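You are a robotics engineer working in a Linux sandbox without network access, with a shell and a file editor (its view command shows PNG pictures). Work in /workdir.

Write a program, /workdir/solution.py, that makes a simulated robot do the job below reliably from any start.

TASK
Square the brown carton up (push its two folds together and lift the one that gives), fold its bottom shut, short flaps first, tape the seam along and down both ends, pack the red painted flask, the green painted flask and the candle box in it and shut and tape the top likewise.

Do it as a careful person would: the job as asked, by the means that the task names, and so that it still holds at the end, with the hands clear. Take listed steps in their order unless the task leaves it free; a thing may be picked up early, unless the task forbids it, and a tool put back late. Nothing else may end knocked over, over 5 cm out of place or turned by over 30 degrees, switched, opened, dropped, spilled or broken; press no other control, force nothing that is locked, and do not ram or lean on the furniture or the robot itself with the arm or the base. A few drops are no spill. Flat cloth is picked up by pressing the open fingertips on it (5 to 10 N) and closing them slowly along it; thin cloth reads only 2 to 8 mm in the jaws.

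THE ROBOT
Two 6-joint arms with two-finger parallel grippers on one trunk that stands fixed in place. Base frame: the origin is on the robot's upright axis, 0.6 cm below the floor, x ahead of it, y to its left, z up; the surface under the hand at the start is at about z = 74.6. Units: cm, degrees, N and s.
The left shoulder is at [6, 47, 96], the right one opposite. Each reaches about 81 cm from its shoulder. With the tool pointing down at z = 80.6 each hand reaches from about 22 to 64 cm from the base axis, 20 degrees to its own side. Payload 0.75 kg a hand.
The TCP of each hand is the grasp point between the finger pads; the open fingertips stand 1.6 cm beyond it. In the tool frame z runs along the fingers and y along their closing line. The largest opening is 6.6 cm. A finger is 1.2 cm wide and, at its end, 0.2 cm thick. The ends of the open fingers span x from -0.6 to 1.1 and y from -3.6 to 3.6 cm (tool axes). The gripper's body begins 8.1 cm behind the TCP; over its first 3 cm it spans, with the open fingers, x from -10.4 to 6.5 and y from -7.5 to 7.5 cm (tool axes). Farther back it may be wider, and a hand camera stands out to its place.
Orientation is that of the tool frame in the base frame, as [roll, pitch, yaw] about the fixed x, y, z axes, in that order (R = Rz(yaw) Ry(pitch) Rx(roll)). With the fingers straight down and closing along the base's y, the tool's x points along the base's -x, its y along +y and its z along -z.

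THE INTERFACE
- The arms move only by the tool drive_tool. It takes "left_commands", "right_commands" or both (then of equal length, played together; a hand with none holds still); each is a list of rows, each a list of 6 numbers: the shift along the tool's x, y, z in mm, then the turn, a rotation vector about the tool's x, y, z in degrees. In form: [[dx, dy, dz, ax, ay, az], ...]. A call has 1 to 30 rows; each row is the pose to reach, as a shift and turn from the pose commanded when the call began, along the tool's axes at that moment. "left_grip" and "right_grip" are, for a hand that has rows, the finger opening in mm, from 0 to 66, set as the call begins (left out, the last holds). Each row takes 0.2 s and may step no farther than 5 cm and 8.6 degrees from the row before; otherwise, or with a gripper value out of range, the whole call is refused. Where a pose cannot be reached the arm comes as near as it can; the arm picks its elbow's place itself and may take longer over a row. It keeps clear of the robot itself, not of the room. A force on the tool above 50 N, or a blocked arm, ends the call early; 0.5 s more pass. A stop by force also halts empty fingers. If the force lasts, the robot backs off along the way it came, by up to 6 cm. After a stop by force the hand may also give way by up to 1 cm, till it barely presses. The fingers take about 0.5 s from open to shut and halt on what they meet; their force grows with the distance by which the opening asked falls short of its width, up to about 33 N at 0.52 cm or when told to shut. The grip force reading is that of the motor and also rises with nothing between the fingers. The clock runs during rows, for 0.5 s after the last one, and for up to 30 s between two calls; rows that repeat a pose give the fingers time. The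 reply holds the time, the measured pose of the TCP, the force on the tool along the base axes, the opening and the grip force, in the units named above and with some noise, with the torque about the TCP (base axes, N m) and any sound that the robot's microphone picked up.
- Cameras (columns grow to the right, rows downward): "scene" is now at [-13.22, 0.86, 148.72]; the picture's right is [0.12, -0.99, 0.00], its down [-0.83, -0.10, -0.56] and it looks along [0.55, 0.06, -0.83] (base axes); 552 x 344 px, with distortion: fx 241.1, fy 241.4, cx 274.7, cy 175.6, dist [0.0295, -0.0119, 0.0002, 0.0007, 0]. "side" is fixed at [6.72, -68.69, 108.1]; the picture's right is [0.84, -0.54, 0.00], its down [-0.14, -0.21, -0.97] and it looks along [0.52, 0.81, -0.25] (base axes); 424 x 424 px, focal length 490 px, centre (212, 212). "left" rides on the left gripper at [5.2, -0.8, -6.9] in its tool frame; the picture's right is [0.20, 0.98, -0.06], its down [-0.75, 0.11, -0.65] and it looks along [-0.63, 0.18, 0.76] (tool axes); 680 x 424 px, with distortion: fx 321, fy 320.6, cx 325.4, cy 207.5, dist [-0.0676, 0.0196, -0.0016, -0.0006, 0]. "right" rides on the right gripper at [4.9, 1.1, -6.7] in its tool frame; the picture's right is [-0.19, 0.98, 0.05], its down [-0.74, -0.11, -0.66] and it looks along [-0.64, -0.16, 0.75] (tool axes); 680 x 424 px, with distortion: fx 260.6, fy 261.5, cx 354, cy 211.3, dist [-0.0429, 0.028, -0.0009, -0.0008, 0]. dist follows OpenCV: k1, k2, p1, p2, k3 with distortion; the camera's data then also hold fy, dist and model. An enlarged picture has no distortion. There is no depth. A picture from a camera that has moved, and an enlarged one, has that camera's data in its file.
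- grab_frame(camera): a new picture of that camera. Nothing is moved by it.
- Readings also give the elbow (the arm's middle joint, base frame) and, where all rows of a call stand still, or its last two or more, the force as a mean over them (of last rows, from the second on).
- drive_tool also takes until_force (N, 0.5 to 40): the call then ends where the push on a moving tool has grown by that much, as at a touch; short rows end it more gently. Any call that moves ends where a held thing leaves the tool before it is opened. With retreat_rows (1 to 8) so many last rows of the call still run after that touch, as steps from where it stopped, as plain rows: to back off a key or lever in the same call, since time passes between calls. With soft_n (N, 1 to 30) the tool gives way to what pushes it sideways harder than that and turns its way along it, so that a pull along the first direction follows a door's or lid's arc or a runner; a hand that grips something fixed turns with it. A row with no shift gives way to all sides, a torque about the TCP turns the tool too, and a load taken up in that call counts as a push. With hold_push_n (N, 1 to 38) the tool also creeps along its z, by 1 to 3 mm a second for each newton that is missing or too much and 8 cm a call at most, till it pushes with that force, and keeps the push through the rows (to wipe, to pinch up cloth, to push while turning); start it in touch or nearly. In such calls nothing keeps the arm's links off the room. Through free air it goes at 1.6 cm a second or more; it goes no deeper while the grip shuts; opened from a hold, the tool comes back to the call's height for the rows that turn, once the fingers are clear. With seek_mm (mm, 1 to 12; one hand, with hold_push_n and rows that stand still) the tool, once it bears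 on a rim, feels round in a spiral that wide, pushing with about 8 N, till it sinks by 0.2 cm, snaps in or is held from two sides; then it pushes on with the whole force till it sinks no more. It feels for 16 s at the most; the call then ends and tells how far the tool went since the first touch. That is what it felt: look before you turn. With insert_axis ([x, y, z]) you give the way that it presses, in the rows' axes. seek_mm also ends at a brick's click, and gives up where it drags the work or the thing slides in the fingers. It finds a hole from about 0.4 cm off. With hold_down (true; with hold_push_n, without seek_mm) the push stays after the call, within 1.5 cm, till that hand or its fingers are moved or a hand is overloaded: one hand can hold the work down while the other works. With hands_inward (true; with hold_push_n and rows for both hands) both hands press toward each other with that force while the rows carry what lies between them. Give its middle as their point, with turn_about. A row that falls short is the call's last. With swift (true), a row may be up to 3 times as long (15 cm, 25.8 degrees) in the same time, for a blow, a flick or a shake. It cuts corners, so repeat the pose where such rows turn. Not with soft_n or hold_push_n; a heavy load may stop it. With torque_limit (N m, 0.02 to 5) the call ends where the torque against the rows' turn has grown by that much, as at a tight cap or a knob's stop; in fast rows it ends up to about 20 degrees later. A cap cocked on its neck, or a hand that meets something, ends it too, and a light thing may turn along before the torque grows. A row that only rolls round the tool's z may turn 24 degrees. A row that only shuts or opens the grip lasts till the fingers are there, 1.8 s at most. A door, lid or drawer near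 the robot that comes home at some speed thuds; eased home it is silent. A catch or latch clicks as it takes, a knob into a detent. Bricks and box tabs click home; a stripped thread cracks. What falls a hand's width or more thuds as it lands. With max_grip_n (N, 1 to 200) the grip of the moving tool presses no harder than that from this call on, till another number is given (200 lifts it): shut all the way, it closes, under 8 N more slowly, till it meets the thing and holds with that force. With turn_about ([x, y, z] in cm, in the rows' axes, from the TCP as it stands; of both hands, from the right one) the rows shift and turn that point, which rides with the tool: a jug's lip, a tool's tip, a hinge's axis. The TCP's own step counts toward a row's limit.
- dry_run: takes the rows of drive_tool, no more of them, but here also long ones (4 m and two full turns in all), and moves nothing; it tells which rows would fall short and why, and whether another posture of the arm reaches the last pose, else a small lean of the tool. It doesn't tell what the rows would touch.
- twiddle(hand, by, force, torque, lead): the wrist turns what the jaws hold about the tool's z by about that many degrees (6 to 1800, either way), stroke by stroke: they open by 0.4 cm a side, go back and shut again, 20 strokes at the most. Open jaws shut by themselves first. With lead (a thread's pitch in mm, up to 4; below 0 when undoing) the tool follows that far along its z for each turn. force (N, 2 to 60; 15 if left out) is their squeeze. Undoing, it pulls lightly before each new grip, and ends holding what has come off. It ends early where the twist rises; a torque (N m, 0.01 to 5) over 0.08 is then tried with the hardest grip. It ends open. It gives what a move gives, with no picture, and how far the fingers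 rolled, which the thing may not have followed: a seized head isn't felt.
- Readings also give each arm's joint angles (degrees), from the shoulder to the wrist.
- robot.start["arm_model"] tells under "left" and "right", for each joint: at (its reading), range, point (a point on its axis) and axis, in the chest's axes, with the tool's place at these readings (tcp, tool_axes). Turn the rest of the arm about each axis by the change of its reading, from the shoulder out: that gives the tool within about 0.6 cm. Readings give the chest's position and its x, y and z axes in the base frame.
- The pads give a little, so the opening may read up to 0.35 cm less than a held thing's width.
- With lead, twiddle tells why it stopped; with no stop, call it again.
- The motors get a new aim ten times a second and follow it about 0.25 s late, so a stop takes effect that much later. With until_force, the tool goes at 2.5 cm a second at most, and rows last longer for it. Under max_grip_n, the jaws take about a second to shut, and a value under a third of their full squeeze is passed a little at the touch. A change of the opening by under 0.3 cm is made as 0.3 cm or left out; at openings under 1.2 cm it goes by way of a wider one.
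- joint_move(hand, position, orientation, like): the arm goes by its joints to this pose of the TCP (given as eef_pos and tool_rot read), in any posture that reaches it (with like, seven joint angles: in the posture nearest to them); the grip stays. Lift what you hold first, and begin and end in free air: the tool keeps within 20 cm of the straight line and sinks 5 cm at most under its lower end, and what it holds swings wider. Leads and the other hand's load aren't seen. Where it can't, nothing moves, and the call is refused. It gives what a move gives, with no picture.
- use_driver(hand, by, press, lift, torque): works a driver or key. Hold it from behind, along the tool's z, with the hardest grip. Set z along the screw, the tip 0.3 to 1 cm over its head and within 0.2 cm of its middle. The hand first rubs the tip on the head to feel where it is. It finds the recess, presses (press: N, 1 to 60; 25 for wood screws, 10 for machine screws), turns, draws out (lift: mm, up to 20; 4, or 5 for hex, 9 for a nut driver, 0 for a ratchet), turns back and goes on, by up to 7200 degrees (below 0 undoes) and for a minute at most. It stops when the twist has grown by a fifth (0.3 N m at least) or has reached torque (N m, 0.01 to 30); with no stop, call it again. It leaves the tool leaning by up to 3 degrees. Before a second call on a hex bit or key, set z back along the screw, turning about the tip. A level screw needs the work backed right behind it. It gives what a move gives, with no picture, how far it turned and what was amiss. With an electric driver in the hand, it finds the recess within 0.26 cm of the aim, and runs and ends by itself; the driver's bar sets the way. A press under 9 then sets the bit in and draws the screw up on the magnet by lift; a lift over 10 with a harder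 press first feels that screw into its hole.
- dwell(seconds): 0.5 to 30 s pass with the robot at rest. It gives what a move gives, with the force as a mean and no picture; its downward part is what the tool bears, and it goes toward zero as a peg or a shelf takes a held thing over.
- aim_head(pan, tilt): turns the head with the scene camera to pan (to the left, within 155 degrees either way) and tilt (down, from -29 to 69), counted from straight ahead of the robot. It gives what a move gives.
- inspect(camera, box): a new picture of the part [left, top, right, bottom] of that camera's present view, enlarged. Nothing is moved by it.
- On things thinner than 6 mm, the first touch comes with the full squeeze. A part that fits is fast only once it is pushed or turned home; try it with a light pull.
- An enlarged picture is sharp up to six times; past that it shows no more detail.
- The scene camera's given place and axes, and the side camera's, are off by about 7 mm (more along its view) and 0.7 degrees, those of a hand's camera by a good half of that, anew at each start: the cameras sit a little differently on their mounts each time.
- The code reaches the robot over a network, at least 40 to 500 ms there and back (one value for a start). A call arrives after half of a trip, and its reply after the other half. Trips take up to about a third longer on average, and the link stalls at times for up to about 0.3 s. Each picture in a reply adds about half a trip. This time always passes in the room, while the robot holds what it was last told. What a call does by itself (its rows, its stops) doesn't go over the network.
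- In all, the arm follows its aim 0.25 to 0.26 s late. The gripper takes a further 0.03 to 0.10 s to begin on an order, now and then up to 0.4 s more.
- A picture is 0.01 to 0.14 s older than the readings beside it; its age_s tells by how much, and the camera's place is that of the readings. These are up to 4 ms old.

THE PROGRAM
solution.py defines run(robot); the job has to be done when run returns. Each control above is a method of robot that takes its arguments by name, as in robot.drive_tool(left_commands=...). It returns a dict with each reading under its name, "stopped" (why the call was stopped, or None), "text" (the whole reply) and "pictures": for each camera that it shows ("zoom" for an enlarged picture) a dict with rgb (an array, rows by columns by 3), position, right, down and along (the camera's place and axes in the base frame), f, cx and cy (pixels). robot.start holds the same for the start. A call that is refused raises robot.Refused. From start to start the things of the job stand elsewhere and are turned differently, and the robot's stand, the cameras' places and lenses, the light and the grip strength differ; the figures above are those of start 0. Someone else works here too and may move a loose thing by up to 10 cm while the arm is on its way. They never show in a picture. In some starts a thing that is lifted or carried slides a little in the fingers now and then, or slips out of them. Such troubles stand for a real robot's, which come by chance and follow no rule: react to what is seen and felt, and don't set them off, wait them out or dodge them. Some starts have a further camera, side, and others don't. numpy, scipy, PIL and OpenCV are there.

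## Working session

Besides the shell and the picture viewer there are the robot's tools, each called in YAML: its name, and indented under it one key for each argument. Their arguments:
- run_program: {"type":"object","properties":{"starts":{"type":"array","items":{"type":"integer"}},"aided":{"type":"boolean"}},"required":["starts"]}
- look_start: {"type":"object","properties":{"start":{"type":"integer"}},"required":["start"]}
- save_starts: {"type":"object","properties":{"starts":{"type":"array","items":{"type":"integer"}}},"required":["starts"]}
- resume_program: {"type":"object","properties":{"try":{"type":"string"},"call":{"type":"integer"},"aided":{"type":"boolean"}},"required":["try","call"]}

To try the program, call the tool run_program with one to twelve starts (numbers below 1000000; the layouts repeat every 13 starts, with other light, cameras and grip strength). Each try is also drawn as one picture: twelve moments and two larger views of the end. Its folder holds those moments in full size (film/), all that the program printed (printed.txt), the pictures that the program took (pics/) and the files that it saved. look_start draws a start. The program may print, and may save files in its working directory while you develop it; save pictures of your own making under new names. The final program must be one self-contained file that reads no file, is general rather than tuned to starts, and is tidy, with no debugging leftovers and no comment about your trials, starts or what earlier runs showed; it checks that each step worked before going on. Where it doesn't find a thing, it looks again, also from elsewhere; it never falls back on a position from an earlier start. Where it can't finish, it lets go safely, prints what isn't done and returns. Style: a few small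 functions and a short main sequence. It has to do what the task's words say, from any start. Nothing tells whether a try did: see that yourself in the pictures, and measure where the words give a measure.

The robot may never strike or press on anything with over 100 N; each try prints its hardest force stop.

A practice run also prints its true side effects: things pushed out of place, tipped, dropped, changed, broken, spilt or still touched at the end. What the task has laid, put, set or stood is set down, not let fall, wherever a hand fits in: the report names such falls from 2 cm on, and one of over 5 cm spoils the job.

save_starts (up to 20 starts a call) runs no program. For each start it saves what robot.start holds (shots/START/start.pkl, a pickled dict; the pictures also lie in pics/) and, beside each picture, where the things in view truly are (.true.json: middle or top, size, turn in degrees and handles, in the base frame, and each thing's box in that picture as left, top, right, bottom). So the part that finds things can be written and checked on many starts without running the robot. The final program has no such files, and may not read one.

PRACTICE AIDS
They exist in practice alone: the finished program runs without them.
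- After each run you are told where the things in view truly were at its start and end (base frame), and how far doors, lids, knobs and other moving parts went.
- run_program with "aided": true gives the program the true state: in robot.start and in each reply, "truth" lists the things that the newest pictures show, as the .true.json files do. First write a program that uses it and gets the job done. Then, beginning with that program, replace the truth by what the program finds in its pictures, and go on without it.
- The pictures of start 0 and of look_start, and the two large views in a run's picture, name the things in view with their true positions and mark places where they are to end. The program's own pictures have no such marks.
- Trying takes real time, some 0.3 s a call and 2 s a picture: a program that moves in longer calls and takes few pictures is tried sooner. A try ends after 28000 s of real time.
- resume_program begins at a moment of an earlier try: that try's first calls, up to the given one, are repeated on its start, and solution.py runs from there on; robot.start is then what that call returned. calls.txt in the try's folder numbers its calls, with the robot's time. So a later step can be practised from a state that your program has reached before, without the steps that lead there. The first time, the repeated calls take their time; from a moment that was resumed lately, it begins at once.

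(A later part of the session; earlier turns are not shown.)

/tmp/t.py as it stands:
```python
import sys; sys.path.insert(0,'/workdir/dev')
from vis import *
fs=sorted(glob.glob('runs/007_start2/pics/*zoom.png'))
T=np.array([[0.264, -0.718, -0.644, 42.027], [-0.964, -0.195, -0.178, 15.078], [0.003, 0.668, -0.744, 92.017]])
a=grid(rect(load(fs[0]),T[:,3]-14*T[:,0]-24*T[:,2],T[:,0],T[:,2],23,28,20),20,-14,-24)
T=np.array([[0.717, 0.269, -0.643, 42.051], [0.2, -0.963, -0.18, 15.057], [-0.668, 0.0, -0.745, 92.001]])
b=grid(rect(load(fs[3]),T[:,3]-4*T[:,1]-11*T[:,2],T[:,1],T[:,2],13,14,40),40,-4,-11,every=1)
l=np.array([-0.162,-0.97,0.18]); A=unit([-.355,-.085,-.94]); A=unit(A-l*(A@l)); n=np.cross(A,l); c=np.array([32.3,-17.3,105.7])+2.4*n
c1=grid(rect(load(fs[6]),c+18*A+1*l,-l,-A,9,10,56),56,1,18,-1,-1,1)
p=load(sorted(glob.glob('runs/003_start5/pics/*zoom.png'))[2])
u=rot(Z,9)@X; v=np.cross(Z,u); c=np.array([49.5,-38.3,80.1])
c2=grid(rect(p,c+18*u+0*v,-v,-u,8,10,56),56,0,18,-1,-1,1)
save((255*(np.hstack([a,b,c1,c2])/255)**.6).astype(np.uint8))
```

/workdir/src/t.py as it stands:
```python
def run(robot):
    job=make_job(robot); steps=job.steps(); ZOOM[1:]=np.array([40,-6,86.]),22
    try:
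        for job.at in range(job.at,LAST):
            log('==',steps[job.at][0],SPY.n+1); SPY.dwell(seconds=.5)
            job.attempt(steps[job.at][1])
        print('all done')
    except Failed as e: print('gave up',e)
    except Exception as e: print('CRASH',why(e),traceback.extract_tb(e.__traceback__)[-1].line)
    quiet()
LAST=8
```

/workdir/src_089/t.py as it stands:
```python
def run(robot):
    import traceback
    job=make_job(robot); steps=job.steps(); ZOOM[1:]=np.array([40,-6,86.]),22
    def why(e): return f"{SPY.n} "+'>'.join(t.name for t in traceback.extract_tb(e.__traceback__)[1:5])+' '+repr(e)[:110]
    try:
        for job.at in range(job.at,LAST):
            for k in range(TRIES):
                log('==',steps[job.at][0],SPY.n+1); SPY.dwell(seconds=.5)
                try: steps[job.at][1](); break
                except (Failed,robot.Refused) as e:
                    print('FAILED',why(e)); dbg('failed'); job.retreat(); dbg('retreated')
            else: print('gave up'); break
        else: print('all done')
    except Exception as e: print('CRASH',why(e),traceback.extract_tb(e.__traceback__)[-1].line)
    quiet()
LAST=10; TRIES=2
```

View /tmp/a.png

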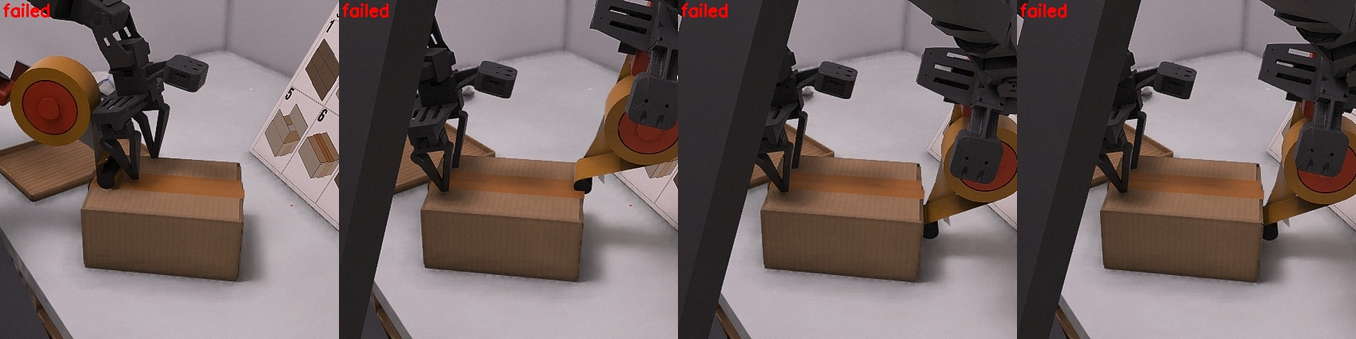

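```bash
cd /workdir && cat mk.sh && wc -l src/*.py && cat src/a_base.py
```

```text
#!/bin/bash
# mk.sh [test.py] [RUN CALL] : dev build of solution.py = src/[a-f]_*.py + dbg + test (+ arm state of that moment)
cd /workdir; cat src/[a-f]_*.py src/dbg.py ${1:-src/t.py} > solution.py
if [ -n "$3" ]; then python3 - "$2" "$3" >> solution.py <<'PY'
import sys,glob,pickle
f=glob.glob(f'/workdir/runs/{sys.argv[1]}*/states.pkl'); S=pickle.load(open(f[0],'rb')) if f else {}
if S: off=len(open(f[0].replace('states.pkl','calls.txt')).readlines())-max(S); S={k+off:v for k,v in S.items()}
print(f'BASE={sys.argv[2]}; STATE={S.get(int(sys.argv[2]))!r}')
if int(sys.argv[2]) not in S: print('no state',file=sys.stderr)
PY
fi
python3 -m py_compile solution.py
  335 src/a_base.py
  309 src/b_vision.py
  111 src/c_square.py
  293 src/c_steps.py
  134 src/c_tape.py
  176 src/d_job.py
  157 src/dbg.py
   11 src/t.py
    9 src/t2.py
   12 src/t3.py
   13 src/t4.py
   11 src/t5.py
   11 src/t6.py
   12 src/t7.py
   16 src/t8.py
   11 src/t9.py
   15 src/t_all.py
   12 src/t_reach.py
   12 src/t_scan.py
   12 src/z_run.py
 1672 total
import re
from contextlib import suppress
from functools import partial
from itertools import cycle

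import cv2
import numpy as np
from scipy.ndimage import gaussian_filter1d, map_coordinates
from scipy.optimize import least_squares
from scipy.spatial.transform import Rotation

# ---------------------------------------------------------------- geometry (cm, degrees, N)

X, Y, Z = np.eye(3)
NONE = np.zeros(3)
DOWN = np.diag([-1., 1, -1])
TIP = 1.6  # fingertips beyond the TCP
inv, norm = np.linalg.inv, np.linalg.norm


class Failed(Exception):
    """A step could not be done."""


def cosd(a):
    return np.cos(np.radians(a))


def sind(a):
    return np.sin(np.radians(a))


def wrap(a, period=360):
    return (a + period / 2) % period - period / 2


def heading(v):
    return np.degrees(np.arctan2(v[1], v[0]))


def rot(axis, a):
    return cv2.Rodrigues(np.radians(a) / norm(axis) * np.asarray(axis, float))[0]


def rotvec(R):
    return Rotation.from_matrix(R).as_rotvec(degrees=True)


def turned(v):
    return cv2.Rodrigues(np.radians(np.asarray(v, float)))[0]


def pose(p=NONE, R=np.eye(3)):
    T = np.eye(4)
    T[:3, :3], T[:3, 3] = R, p
    return T


def place(T, points):
    return np.asarray(points, float) @ T[:3, :3].T + T[:3, 3]


def shift(T, d):
    return pose(d) @ T


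def blend(A, B, k):
    return pose(A[:3, 3] + k * (B - A)[:3, 3], A[:3, :3] @ turned(k * rotvec(A[:3, :3].T @ B[:3, :3])))


def nudge(v):
    return pose(v[:3], turned(v[3:6]))


def is_near(A, B, cm, degrees):
    change = inv(A) @ B
    return np.hypot(norm(change[:3, 3]) / cm, norm(rotvec(change[:3, :3])) / degrees) < 1


def tips(frame, p, toward, tilt, roll=0):
    """TCP pose with the fingertips at p of a frame, pointing toward a heading, tilted from straight down."""
    return frame @ pose(p, rot(Z, toward) @ rot(Y, -tilt) @ DOWN @ rot(Z, roll)) @ pose(-TIP * Z)


# ---------------------------------------------------------------- the arms

SIDE = {"left": 1, "right": -1}
SHOULDER = {hand: np.array([6, 47 * s, 96.]) for hand, s in SIDE.items()}
UPPER, FORE, PALM, KINK = 30.58, 30., 20., 11.25
LOW = np.array([-175, -104, 22, -175, -105, -175.])
HIGH = np.array([175, 70, 178, 175, 126, 175.])
PLAY = np.array([.12, .84, .52, .27, .27, .25])  # how far friction leaves each joint behind
SAG = np.array([0, .6, .45, .65, .4, 0])  # droop for 30 cm of lever
STIFF = np.array([130, 400, 400, 120, 120, 15.])  # N cm a degree


def chain(hand, q):
    """TCP pose for six joint angles, and a point and the axis of each joint."""
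    s, S = SIDE[hand], SHOULDER[hand]
    A = rot(Z, -s * q[0])
    E = S + UPPER * (A @ rot(Y, q[1] + KINK))[:, 2]
    C = A @ rot(Y, q[1] + q[2])
    W = E + FORE * C[:, 2]
    D = C @ rot(Z, -s * q[3])
    G = D @ rot(Y, q[4]) @ rot(Z, -s * q[5])
    axes = [-s * Z, A[:, 1], A[:, 1], -s * C[:, 2], D[:, 1], -s * G[:, 2]]
    return pose(W + PALM * G[:, 2], G), np.array([S, S, E, W, W, W]), np.array(axes)


def forward(hand, q):
    return chain(hand, q)[0]


def inverse(hand, T, flip=False):
    """Joint angles for a TCP pose; flip takes the posture with the wrist bent the other way."""
    s = SIDE[hand]
    w = T[:3, 3] - PALM * T[:3, 2] - SHOULDER[hand]
    d = min(norm(w), UPPER + FORE - .01)
    rise = np.degrees(np.arctan2(norm(w[:2]), w[2]) - np.arccos((UPPER**2 + d * d - FORE**2) / (2 * UPPER * d)))
    bend = 180 - np.degrees(np.arccos((UPPER**2 + FORE**2 - d * d) / (2 * UPPER * FORE)))
    M = (rot(Z, heading(w)) @ rot(Y, rise + bend)).T @ T[:3, :3]
    a, b, c = heading(M[:, 2]), np.degrees(np.arccos(np.clip(M[2, 2], -1, 1))), heading([-M[2, 0], M[2, 1]])
    if flip:
        a, b, c = wrap(a + 180), -b, wrap(c + 180)
    return np.array([-s * heading(w), rise - KINK, bend + KINK, -s * a, b, -s * c])


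def reach(hand, q, aim, point=NONE, least=LOW[1:3]):
    """Joint angles that bring a point of the tool to an aim while the wrist joints stay as in q."""
    q = q.copy()
    for _ in range(8):
        T, points, axes = chain(hand, q)
        J = np.radians(np.cross(axes[:3], place(T, point) - points[:3])).T
        q[:3] += np.linalg.solve(J.T @ J + 1e-3 * np.eye(3), J.T @ (aim - place(T, point)))
        q[1:3] = np.maximum(q[1:3], least)
    return q


def leeway(hand, way, flip):
    """Degrees by which a row of poses keeps off the joint limits."""
    Q = np.array([inverse(hand, T, flip) for T in way])
    if len(Q) > 1 and abs(np.diff(Q, axis=0)).max() > 150:
        return -99.
    return min((Q - LOW).min(), (HIGH - Q).min())


def best_leeway(hand, way):
    """Leeway in the better posture, also from the straight wrist."""
    return min(max(leeway(hand, way, False), leeway(hand, way, True)), *(inverse(hand, T)[4] - 5 for T in way))


class Arm:
    """What is known of one arm and what it was last told."""

    def __init__(self, hand):
        self.hand = hand
        self.zero = np.zeros(6)  # true minus read joint angles
        self.play = np.zeros(6)  # side of its friction band that each joint is on
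        self.force = NONE  # push on the work
        self.goal = self.sent = None
        self.carry()

    def carry(self, home=None, load=0., middle=NONE, point=TIP * Z):
        """Note what is held: the TCP pose that sets it back, its weight, its middle and its working point."""
        self.home, self.load, self.middle, self.point = home, load, middle, point

    def command(self, q):
        """Pose to ask for so that the soft joints end up at q while they bear their loads."""
        q = q - self.zero
        T, points, axes = chain(self.hand, q)

        def torque(at, force):
            return (np.cross(at - points, force) * axes).sum(1)

        mass = np.array([(T[:3, 3] + points[3]) / 2] * 3 + [T[:3, 3]] * 3)
        loads = torque(place(T, self.point), self.force) + torque(place(T, self.middle), self.load * Z)
        q = q + SAG * torque(mass, Z) / 30 + loads / STIFF + self.play * PLAY
        return forward(self.hand, q.clip(LOW + 1, HIGH - 1))


class Arms:
    """Moves the hands through true poses, making up for joint offsets, friction and give."""

    def __init__(self, robot):
        self.robot, self.heard = robot, []
        self.arm = {hand: Arm(hand) for hand in SIDE}
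        self.now = robot.dwell(seconds=.5)
        for hand in SIDE:
            self.restart(hand)
            self.anchor(hand)

    def read(self, hand):
        return np.delete(self.now[hand + "_joint angles"], 2)

    def at(self, hand):
        return forward(hand, self.read(hand) + self.arm[hand].zero)

    def goal(self, hand):
        return forward(hand, self.arm[hand].goal)

    def miss(self, hand):
        """From where the working point of the tool should be to where it is."""
        return place(self.at(hand) - self.goal(hand), self.arm[hand].point)

    def opening(self, hand):
        return self.now[hand + "_grip_width"]

    def restart(self, hand):
        """Go on from where the hand has stopped."""
        arm = self.arm[hand]
        arm.force, arm.play = NONE, np.zeros(6)
        arm.goal, arm.sent = self.read(hand) + arm.zero, forward(hand, self.read(hand))

    def anchor(self, hand):
        """Give the present goal as an absolute pose, so that later rows count from a known one."""
        arm = self.arm[hand]
        T = arm.command(arm.goal)
        angles = Rotation.from_matrix(T[:3, :3]).as_euler("xyz", degrees=True)
        self.now = self.robot.joint_move(hand=hand, position=T[:3, 3].tolist(), orientation=angles.tolist(),
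                                         like=np.insert(arm.goal - arm.zero, 2, 0).tolist())
        arm.sent = T

    def drive(self, rows, **options):
        """Play rows of (joint angles, push) for one hand or both."""
        count = max(map(len, rows.values()))
        if any(((q < LOW - 7) | (q > HIGH + 7)).any() for way in rows.values() for q, _ in way):
            raise Failed("the place is out of reach")
        for first in range(0, count, 30):
            for hand, way in rows.items():
                arm, commands = self.arm[hand], []
                back = inv(arm.sent)
                for i in range(first, min(first + 30, count)):
                    q, arm.force = way[min(i, len(way) - 1)]
                    arm.play = np.clip(arm.play + np.clip((q - arm.goal) / .1, -1.4, 1.4), -1, 1)
                    arm.goal, arm.sent = q, arm.command(q)
                    step = back @ arm.sent
                    commands.append([*map(float, 10 * step[:3, 3]), *map(float, rotvec(step[:3, :3]))])
                options[hand + "_commands"] = commands
            self.now = self.robot.drive_tool(**options)
            self.heard += re.findall(r"\w+", " ".join(re.findall(r"^heard:(.*)", self.now["text"], re.M)))
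            if self.now["stopped"] or "out of reach" in self.now["text"]:
                raise Failed(self.now["stopped"] or "the place is out of reach")

    def move(self, left=None, right=None, step=2., turn=5., push=None, hold=0, **options):
        """Go in straight lines through one pose or a list; push gives a hand's force, for all or for each."""
        ways = {h: np.reshape(w, (-1, 4, 4)) for h, w in (("left", left), ("right", right)) if w is not None}
        forces = {h: np.reshape((push or {}).get(h, NONE), (-1, 3)) for h in ways}
        last = {h: (self.goal(h), self.arm[h].force) for h in ways}
        rows = {h: [] for h in ways}
        for i in range(max(map(len, ways.values()))):
            aims = {h: (ways[h][:i + 1][-1], forces[h][:i + 1][-1]) for h in ways}
            count = 1
            for h, (T, force) in aims.items():
                change = inv(last[h][0]) @ T
                length = norm(change[:3, 3]) + norm(force - last[h][1]) / 4
                count = max(count, int(np.ceil(max(length / step, norm(rotvec(change[:3, :3])) / turn))))
            for h, (T, force) in aims.items():
                for k in np.linspace(0, 1, count + 1)[1:]:
                    q = inverse(h, blend(last[h][0], T, k), self.arm[h].goal[4] < 0)
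                    rows[h].append((q, last[h][1] + k * (force - last[h][1])))
            last = aims
        self.drive({h: way + way[-1:] * hold for h, way in rows.items()}, **options)

    def sweep(self, hand, T, flip, point, step):
        """Rows that take a point of the tool straight to its place in T while the wrist joints turn evenly."""
        start, end = self.arm[hand].goal, inverse(hand, T, flip)
        a, b = place(self.goal(hand), point), place(T, point)
        count = int(max(norm(b - a) / step, abs(end - start).max() / (3 * step))) + 1
        least = np.min([[-20, LOW[2] + 6], start[1:3], end[1:3]], axis=0)
        while count < 200:
            way = [reach(hand, start + k * (end - start), a + k * (b - a), point, least)
                   for k in np.linspace(0, 1, count + 1)]
            turns = [forward(hand, q)[:3, :3] for q in way]
            if max(norm(rotvec(A.T @ B)) for A, B in zip(turns, turns[1:])) < 6.5:
                return [(q, NONE) for q in way[1:]]
            count += count // 4 + 1
        raise Failed("the place is out of reach")

    def fly(self, left=None, right=None, step=3., point=NONE, flip=None, **options):
        """Go through free air to the first of some poses, in the posture that suits them all."""
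        rows = {}
        for hand, way in (("left", left), ("right", right)):
            if way is not None:
                way = np.reshape(way, (-1, 4, 4))
                better = leeway(hand, way, False) < min(15, leeway(hand, way, True) - 1)
                rows[hand] = self.sweep(hand, way[0], better if flip is None else flip, point, step)
        self.drive(rows, **options)
        for hand in rows:
            if (abs(self.read(hand) + self.arm[hand].zero - self.arm[hand].goal) > [2, 4, 6, 20, 20, 20]).any():
                self.anchor(hand)

    def hover(self, hand, T, height=0., **options):
        """Go to where the hand gets to T by sinking, which works with a straight wrist too."""
        flip = abs(inverse(hand, T)[3]) > 90
        q = reach(hand, inverse(hand, T, flip), T[:3, 3] + height * Z)
        self.fly(**{hand: forward(hand, q)}, flip=flip, **options)

    def rise(self, hand, height, step=.7):
        """Go straight up or down with the wrist joints still."""
        way = self.goal(hand)[:3, 3] + np.linspace(NONE, height * Z, int(abs(height) / step) + 2)[1:]
        self.drive({hand: [(reach(hand, self.arm[hand].goal, p), NONE) for p in way]})

    def grip(self, hand, mm):
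        self.drive({hand: [(self.arm[hand].goal, self.arm[hand].force)] * 4}, **{hand + "_grip": min(mm, 66)})

    def put_back(self, hand):
        """Set what the hand carries down where it came from."""
        arm = self.arm[hand]
        self.hover(hand, pose([41, 41 * SIDE[hand], 109], arm.home[:3, :3]), step=2.)
        self.hover(hand, arm.home, 4, step=2.)
        self.rise(hand, -4, .6)
        arm.carry()
        self.rise(hand, 0)
        self.grip(hand, 10 * self.opening(hand) + 28)
        self.rise(hand, 10, 2.)

    def ease_off(self, hand):
        """Stop pushing and let go of anything that isn't carried."""
        if self.opening(hand) < 1:
            self.arm[hand].carry()
        self.restart(hand)
        self.anchor(hand)
        if not self.arm[hand].load and self.opening(hand) > .12:
            self.grip(hand, 10 * self.opening(hand) + 20)

    def back_off(self, hand):
        """Draw the hand back and up, as far as it reaches well."""
        T = self.goal(hand)
        way = [shift(T, d * (Z - T[:3, 2]) / norm(Z - T[:3, 2])) for d in range(2, 16, 2)]
        self.move(**{hand: [T] + [T for T in way if inverse(hand, T)[2] > 50]}, step=1.)

    def park(self, *hands, **options):
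        """Take the hands out of the head camera's view of the work."""
        self.fly(**{h: pose([32, 40 * SIDE[h], 108], DOWN) for h in hands}, **options)
```

```bash
cd /workdir && cat src/b_vision.py
```

```text
# ---------------------------------------------------------------- seeing

HALF = np.array([10.18, 7.68])  # the middle planes of the carton's walls
BOARD, FLAP, WALL = .36, 7.6, 9.1
ON_FLAPS, ON_BOTTOM = WALL + FLAP, WALL + BOARD / 2  # height of the upper creases over the table


def camera_pose(picture):
    return pose(picture["position"], np.c_[picture["right"], picture["down"], picture["along"]])


class View:
    """A picture, freed of distortion and colour cast, with the pose of its camera."""

    def __init__(self, picture, T):
        f, rgb = picture["f"], picture["rgb"]
        self.pose = T
        self.K = np.array([[f, 0, picture["cx"] - .5], [0, picture.get("fy") or f, picture["cy"] - .5], [0, 0, 1]])
        if picture.get("dist") is not None:
            rgb = cv2.undistort(rgb, self.K, np.array(picture["dist"], float))
        rgb = cv2.GaussianBlur(rgb.astype(np.float32), (0, 0), .8)
        self.rgb = rgb / np.median(rgb[rgb[..., 2] >= np.percentile(rgb[..., 2], 85)], axis=0)

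    def project(self, points):
        p = place(inv(self.pose), points) @ self.K.T
        return p[..., :2] / np.maximum(p[..., 2:], 1)


def sample(image, at):
    return map_coordinates(image, [at[..., 1], at[..., 0]], order=1, cval=np.nan)


def ramp(value, low, high):
    return np.clip((value - low) / (high - low), 0, 1)


def brown(view):
    """How much each pixel looks like card; nan where the dark robot hides the scene."""
    r, g, b = view.rgb.transpose(2, 0, 1)
    warm = (r - b) / (r + b + .08)
    robot = cv2.morphologyEx(np.uint8((r < .42) & (warm < .12)), cv2.MORPH_OPEN, np.ones((7, 7)))
    return np.where(cv2.dilate(robot, np.ones((7, 7))), np.nan, ramp(warm, .06, .2))


def block(x, y, z):
    return np.array(np.meshgrid(x, y, z), float).reshape(3, -1).T


def outline(view, parts, gap=5):
    """Points on the outline of some convex parts, as weights of their corners, and their outward normals."""
    uv = view.project(np.vstack(parts))
    ends = np.cumsum([0] + [len(part) for part in parts])
    hulls = [a + cv2.convexHull(np.float32(uv[a:b]), returnPoints=False).ravel() for a, b in zip(ends, ends[1:])]
    first, second = np.concatenate(hulls), np.concatenate([np.roll(hull, -1) for hull in hulls])
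    length = norm(uv[second] - uv[first], axis=1) + 1e-6
    normals = (uv[second] - uv[first]) @ [[0, -1], [1, 0]] / length[:, None]
    way = np.r_[0, np.cumsum(length.clip(0, 100 * gap))]
    k, side = np.modf(np.interp(np.arange(gap / 2, way[-1], gap), way, np.arange(len(way))))
    side, corners = side.astype(int), np.eye(len(uv))
    weights = corners[first[side]] * (1 - k[:, None]) + corners[second[side]] * k[:, None]
    free = np.ones(len(side), bool)
    for out in .2, 4:
        beyond = (weights @ uv + out * normals[side]) @ normals.T - (uv[first] * normals).sum(1)
        free &= np.maximum.reduceat(beyond, np.cumsum([0] + [len(h) for h in hulls[:-1]]), axis=1).min(1) > 0
    return weights[free], normals[side][free]


def search(shots, shapes, guess, within, turns, step):
    """Pose on the table, near a guess, at which the shapes' outlines best divide their colours from the rest."""
    steps = np.arange(-within, within + .01, step)
    shifts, best = block(steps, steps, [0]), (-np.inf, guess)
    for a in turns:
        T, score = pose(guess[:3, 3], rot(Z, a) @ guess[:3, :3]), 1
        for (view, colour), parts in zip(shots, shapes):
            weights, normals = outline(view, [place(T, part) for part in parts], 8)
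            uv = view.project(weights @ place(T, np.vstack(parts)) + shifts[:, None])
            margin = .8 * step * view.K[0, 0] / norm(guess[:3, 3] - view.pose[:3, 3]) * normals
            contrast = np.nan_to_num(sample(colour, uv - margin) - sample(colour, uv + margin))
            score = score * np.maximum(contrast.mean(1), .01)
        if score.max() > best[0]:
            best = score.max(), shift(T, shifts[score.argmax()])
    return best[1]


def edges(view, colour, parts, width):
    """Outline points with an edge of the colour within some pixels, those edges, and how many points are in view."""
    weights, normals = outline(view, parts)
    uv, steps = view.project(weights @ np.vstack(parts)), np.linspace(-width, width, 33)
    lines = sample(colour, uv[:, None] + steps[:, None] * normals[:, None])
    drop = np.nan_to_num(-gaussian_filter1d(lines, 2, order=1, mode="nearest", truncate=2.5))
    drop *= 40 / width * np.hypot(width / 8, 1.2)
    peak = drop * (abs(np.arange(33) - drop.argmax(1)[:, None]) < 8)
    peak = np.maximum(peak - .7 * drop.max(1, keepdims=True), 0) + 1e-9
    found, shown = drop.max(1) > .2, max(np.isfinite(lines.sum(1)).sum(), .3 * len(lines), 1)
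    return weights[found], normals[found], (uv + (peak @ steps / peak.sum(1))[:, None] * normals)[found], shown


def refine(shots, model, x, scatter, widths, middle=None):
    """Parameters that lay a model's outlines on the edges in (view, colour) shots, and how well each then fits."""
    middle = x if middle is None else middle
    for width in widths:
        pairs = [(view, *edges(view, colour, parts, width)) for (view, colour), parts in zip(shots, model(x))]

        def misses(x):
            return [((view.project(weights @ np.vstack(parts)) - uv) * normals).sum(1)
                    for (view, weights, normals, uv, _), parts in zip(pairs, model(x))]

        for _ in range(3):
            trust = 1 / np.hypot(width / 4, np.concatenate(misses(x))) / 3
            x = least_squares(lambda x: np.r_[trust * np.concatenate(misses(x)), (x - middle) / scatter], x,
                              method="lm", max_nfev=len(x) + 2).x
    return x, np.array([(abs(miss) < 1.5).sum() / pair[-1] for miss, pair in zip(misses(x), pairs)])


def carton(shear=90, top=(0, 0, 0, 0), bottom=(0, 0, 0, 0)):
    """The panels of the carton about its middle: x runs along the long walls and y toward the top flaps."""
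    up, parts = 7.5 * np.array([cosd(shear), 0, sind(shear)]), []
    for i, (middle, turn) in enumerate(((-up, 0), (10 * X, shear), (up, 180), (-10 * X, 180 + shear))):
        half, height = (7.5, 4.2) if i % 2 else (10, WALL / 2)
        wall, board = pose(middle, rot(Y, -turn)) @ pose(-BOARD / 2 * Z), [-BOARD / 2, BOARD / 2]
        parts.append(place(wall, block([-half, half], [-height, height], board)))
        for end, angle in (1, top[i]), (-1, bottom[i]):
            flap = block([.3 - half, half - .3], [0, end * FLAP], board)
            parts.append(place(wall @ pose(end * height * Y, rot(X, end * angle)), flap))
    return np.array(parts)


def card(view):
    """Lit and shaded card alike against the pale table; finer than brown, but less choosy."""
    return 0 * brown(view) + view.rgb @ [2, 0, -3]


def red(view):
    return ramp(view.rgb @ [1, -2, 1] / (view.rgb[..., 0] + .1), .15, .55)


def green(view):
    return ramp(view.rgb @ [-1, 1, 0] / (view.rgb[..., 1] + .1), -.05, .25)


def yellow(view):
    return ramp(view.rgb @ [0, 1, -1] / (view.rgb[..., 1] + .1), .3, .55)


def light(view):
    return 1.5 * np.log(view.rgb[..., 1] + .1)


def white(view):
    return 2.5 * view.rgb[..., 0].clip(.7, 1.2)


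def pale(view):
    return np.float32(view.rgb[..., 2] > np.maximum(.7, .75 * view.rgb[..., 0]))


def ring(x, y, z, square=1.):
    """Corners of an oval across the x axis."""
    c = np.c_[cosd(np.arange(0, 360, 15)), sind(np.arange(0, 360, 15))]
    return np.c_[np.full(24, x), np.sign(c) * abs(c)**square * [y, z]]


def gun_shape():
    hub = ring(2.4, 3.72, 3.72)[:, ::-1] + [3.7, 1, 0]
    handle = np.vstack([ring(x, 1.05, 1.62, .3) for x in (-15, -2.35)]) + [0, -1.75, 0]
    return [(red, [hub]), (red, [handle])]


def flask_shape(paint, size=0.):
    body = np.vstack([ring(*r) for r in ((-1.1, 2.6, 1.45, .7), (2.2, 2.6, 1.45, .7), (3.2, 2.3, 1.3, .8), (4.1, 1, .9))])
    neck = np.vstack([ring(3.5, .85, .85), ring(5, .85, .85)])
    k = [1 + size, 1 + size, 1]
    return [(paint, [k * body, k * neck]), (light, [k * block([-6.1, -1.2], [-2.85, 2.85], [1.2])])]


def candles_shape(size=0.):
    k = [1 + size, 1 + size, 1]
    return [(colour, [k * block([-4.5, 4.5], [-2.25, y], [1.6])]) for colour, y in ((yellow, -1.27), (white, 2.25))]


def locate(view, shape, guess, within, turn, sizes=(), scatter=(), step=.6):
    """Pose and sizes of a thing on the table and how well it fits; shape(*sizes) gives its (colour, parts)."""
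    colours, parts = zip(*shape(*sizes))
    shots = [(view, colour(view)) for colour in colours]
    found = search(shots, parts, guess, within, range(-turn, turn + 1, 6), step)

    def at(x):
        return pose(found[:3, 3] + [x[0], x[1], 0], rot(Z, x[2]) @ found[:3, :3])

    def model(x):
        return [[place(at(x), part) for part in parts] for _, parts in shape(*x[3:])]

    x, share = refine(shots, model, np.r_[NONE, sizes], np.r_[2, 2, 8, scatter], (20 * step, 12 * step, 5, 3))
    return at(x), x[3:], share.min()


class Eyes:
    """The cameras, with what has been learnt about their mounts."""

    def __init__(self, arms):
        self.arms, self.robot = arms, arms.robot
        self.error = {camera: np.zeros(6) for camera in ("scene", *SIDE)}
        self.robot.aim_head(pan=0, tilt=52)
        self.wide = self.robot.grab_frame(camera="scene")["pictures"]["scene"]

    def scene(self, centre, radius):
        """Enlarged picture from the head of what lies around a point."""
        wide = View(self.wide, camera_pose(self.wide))
        size = np.array(wide.rgb.shape[1::-1])
        half = radius * wide.K[0, 0] / norm(centre - wide.pose[:3, 3]) * size / size[1]
        box = np.clip(wide.project(centre) + [-half, half], 0, size)
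        picture = self.robot.inspect(camera="scene", box=[int(v) for v in box.ravel()])["pictures"]["zoom"]
        return View(picture, wide.pose @ nudge(self.error["scene"]) @ inv(wide.pose) @ camera_pose(picture))

    def hand(self, hand):
        picture = self.robot.grab_frame(camera=hand)["pictures"][hand]
        mount = inv(forward(hand, self.arms.read(hand))) @ camera_pose(picture)
        return View(picture, self.arms.at(hand) @ mount @ nudge(self.error[hand]))

    def find(self, name, shape, guess, radius, turn=180, options=((),), scatter=()):
        """Pose and sizes of a thing round about a guess, seen from the head or else from a hand."""
        hand = "left" if guess[1, 3] > 10 else "right"
        within, step = max(15, 30 - radius), np.clip(radius / 16, .6, 1)
        for camera in "scene", "scene", hand:
            if camera == hand:
                self.arms.fly(**{hand: view_poses(hand, guess[:3, 3] + 4 * Z, 1)})
            view = self.hand(hand) if camera == hand else self.scene(guess[:3, 3], radius + 10)
            T, sizes, share = max((locate(view, shape, guess, within, turn, sizes, scatter, step) for sizes in options),
                                  key=lambda fit: fit[2])
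            if camera == hand:
                self.arms.park(hand)
            else:
                view = self.scene(place(T, np.vstack(shape(*sizes)[0][1])).mean(0), radius)
                T, sizes, share = locate(view, shape, T, 0, 0, sizes, scatter, step)
            seen(name, view, shape, T, sizes, share)
            if share > .35:
                return T, sizes
        raise Failed(f"the {name} is not to be seen")

    def confirm(self, name, shape, T, radius):
        """Look whether a thing has been moved while the arm was on its way."""
        found, _, share = locate(self.scene(T[:3, 3], radius + 10), shape, T, 12, 180, step=np.clip(radius / 16, .6, 1))
        log('# confirm', fm((found - T)[:2, 3]), f'{share:.2f}')
        if share > .3 and not is_near(T, found, 1.5, 12):
            raise Failed(f"the {name} has been moved")

    def held(self, name, shape, hand, guess):
        """Pose in the tool frame of a pinched thing, which may have slid or swivelled between the pads."""
        view = self.scene((hand @ guess)[:3, 3], 20)

        def model(x):
            return [[place(hand @ nudge(x) @ guess, part) for part in parts] for _, parts in shape]

        x, share = refine([(view, colour(view)) for colour, _ in shape], model, np.zeros(6),
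                          np.array([.8, .1, .8, .5, 8, .5]), (40, 24, 14, 8, 4, 3))
        seen(name + fm(x), view, lambda: shape, hand @ nudge(x) @ guess, (), share.max())
        if share.max() < .3:
            raise Failed(f"the {name} is not to be seen in the hand")
        return nudge(x) @ guess

    def calibrate(self, flat):
        """Learn the joint offsets and the cameras' errors from all-round pictures of the flat carton."""
        looks = [("scene", None, self.scene(flat[:3, 3], 18))]
        for hand in SIDE:
            for T in view_poses(hand, flat[:3, 3], 10):
                self.arms.fly(**{hand: T}, step=4.)
                looks.append((hand, self.arms.read(hand), self.hand(hand)))
            self.arms.park(hand)
        parts, head = carton(2), camera_pose(self.wide)
        scatter = np.r_[3, 3, 3, .01, .01, 5, [.7] * 6, np.tile([.8, .4, .4, 2.5, 2.5, 2.5, .35, .35, .5, .35, .35, .35], 2)]

        def model(x):
            moved, scene, *hands = x.reshape(6, 6)
            for camera, q, view in looks:
                zero, mount = hands[:2] if camera == "left" else hands[2:]
                if camera == "scene":
                    true = head @ nudge(scene) @ inv(head) @ view.pose
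                else:
                    true = forward(camera, q + zero) @ inv(forward(camera, q)) @ view.pose @ nudge(mount)
                yield place(view.pose @ inv(true) @ flat @ nudge(moved), parts)

        x = 0 * scatter
        for colour, widths in (brown, (64, 40, 24, 14, 8)), (card, (5, 3)):
            x, share = refine([(view, colour(view)) for *_, view in looks], model, x, scatter, widths, 0 * scatter)
        print('# cal', fm(np.sort(share)[:5]), 'dq', fm(x[12:18]), fm(x[24:30]))
        if np.sort(share)[3] < .5 or share[0] < .5:
            raise Failed("the pictures of the flat carton do not agree")
        moved, self.error["scene"], left, self.error["left"], right, self.error["right"] = x.reshape(6, 6)
        for hand, zero in zip(SIDE, (left, right)):
            arm = self.arms.arm[hand]
            arm.zero, arm.goal = zero, arm.goal + zero
        return flat @ nudge(moved)


def view_poses(hand, centre, count, distance=34):
    """Some widely differing TCP poses from which a hand's camera sees a point."""
    own, poses = heading(SHOULDER[hand] - centre), []
    for side, zenith, roll in block(range(-60, 61, 20), [5, 20, 35, 50], range(-150, 151, 30)):
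        R = rot(Z, own + side + 180) @ rot(Y, -zenith) @ DOWN @ rot(Z, roll)
        T = pose(centre - distance * R[:, 2], R @ rot(Y, 28)) @ pose([-5, 0, 7])
        q = inverse(hand, T)
        clear = T[2, 3] > centre[2] + 16 and T[0, 3] < centre[0] + 10
        if clear and leeway(hand, [T], False) > 16 and 50 < q[2] < 155 and q[4] > 21:
            poses.append((q, T))
    chosen = [min(poses, key=lambda p: norm(p[0][[3, 5]]))]
    while len(chosen) < count:
        chosen.append(max(poses, key=lambda p: min(norm((p[0] - q) * [2, 2, 2, 1, 1.5, .7]) for q, _ in chosen)))
    return [T for _, T in sorted(chosen, key=lambda p: p[0][5])]
```

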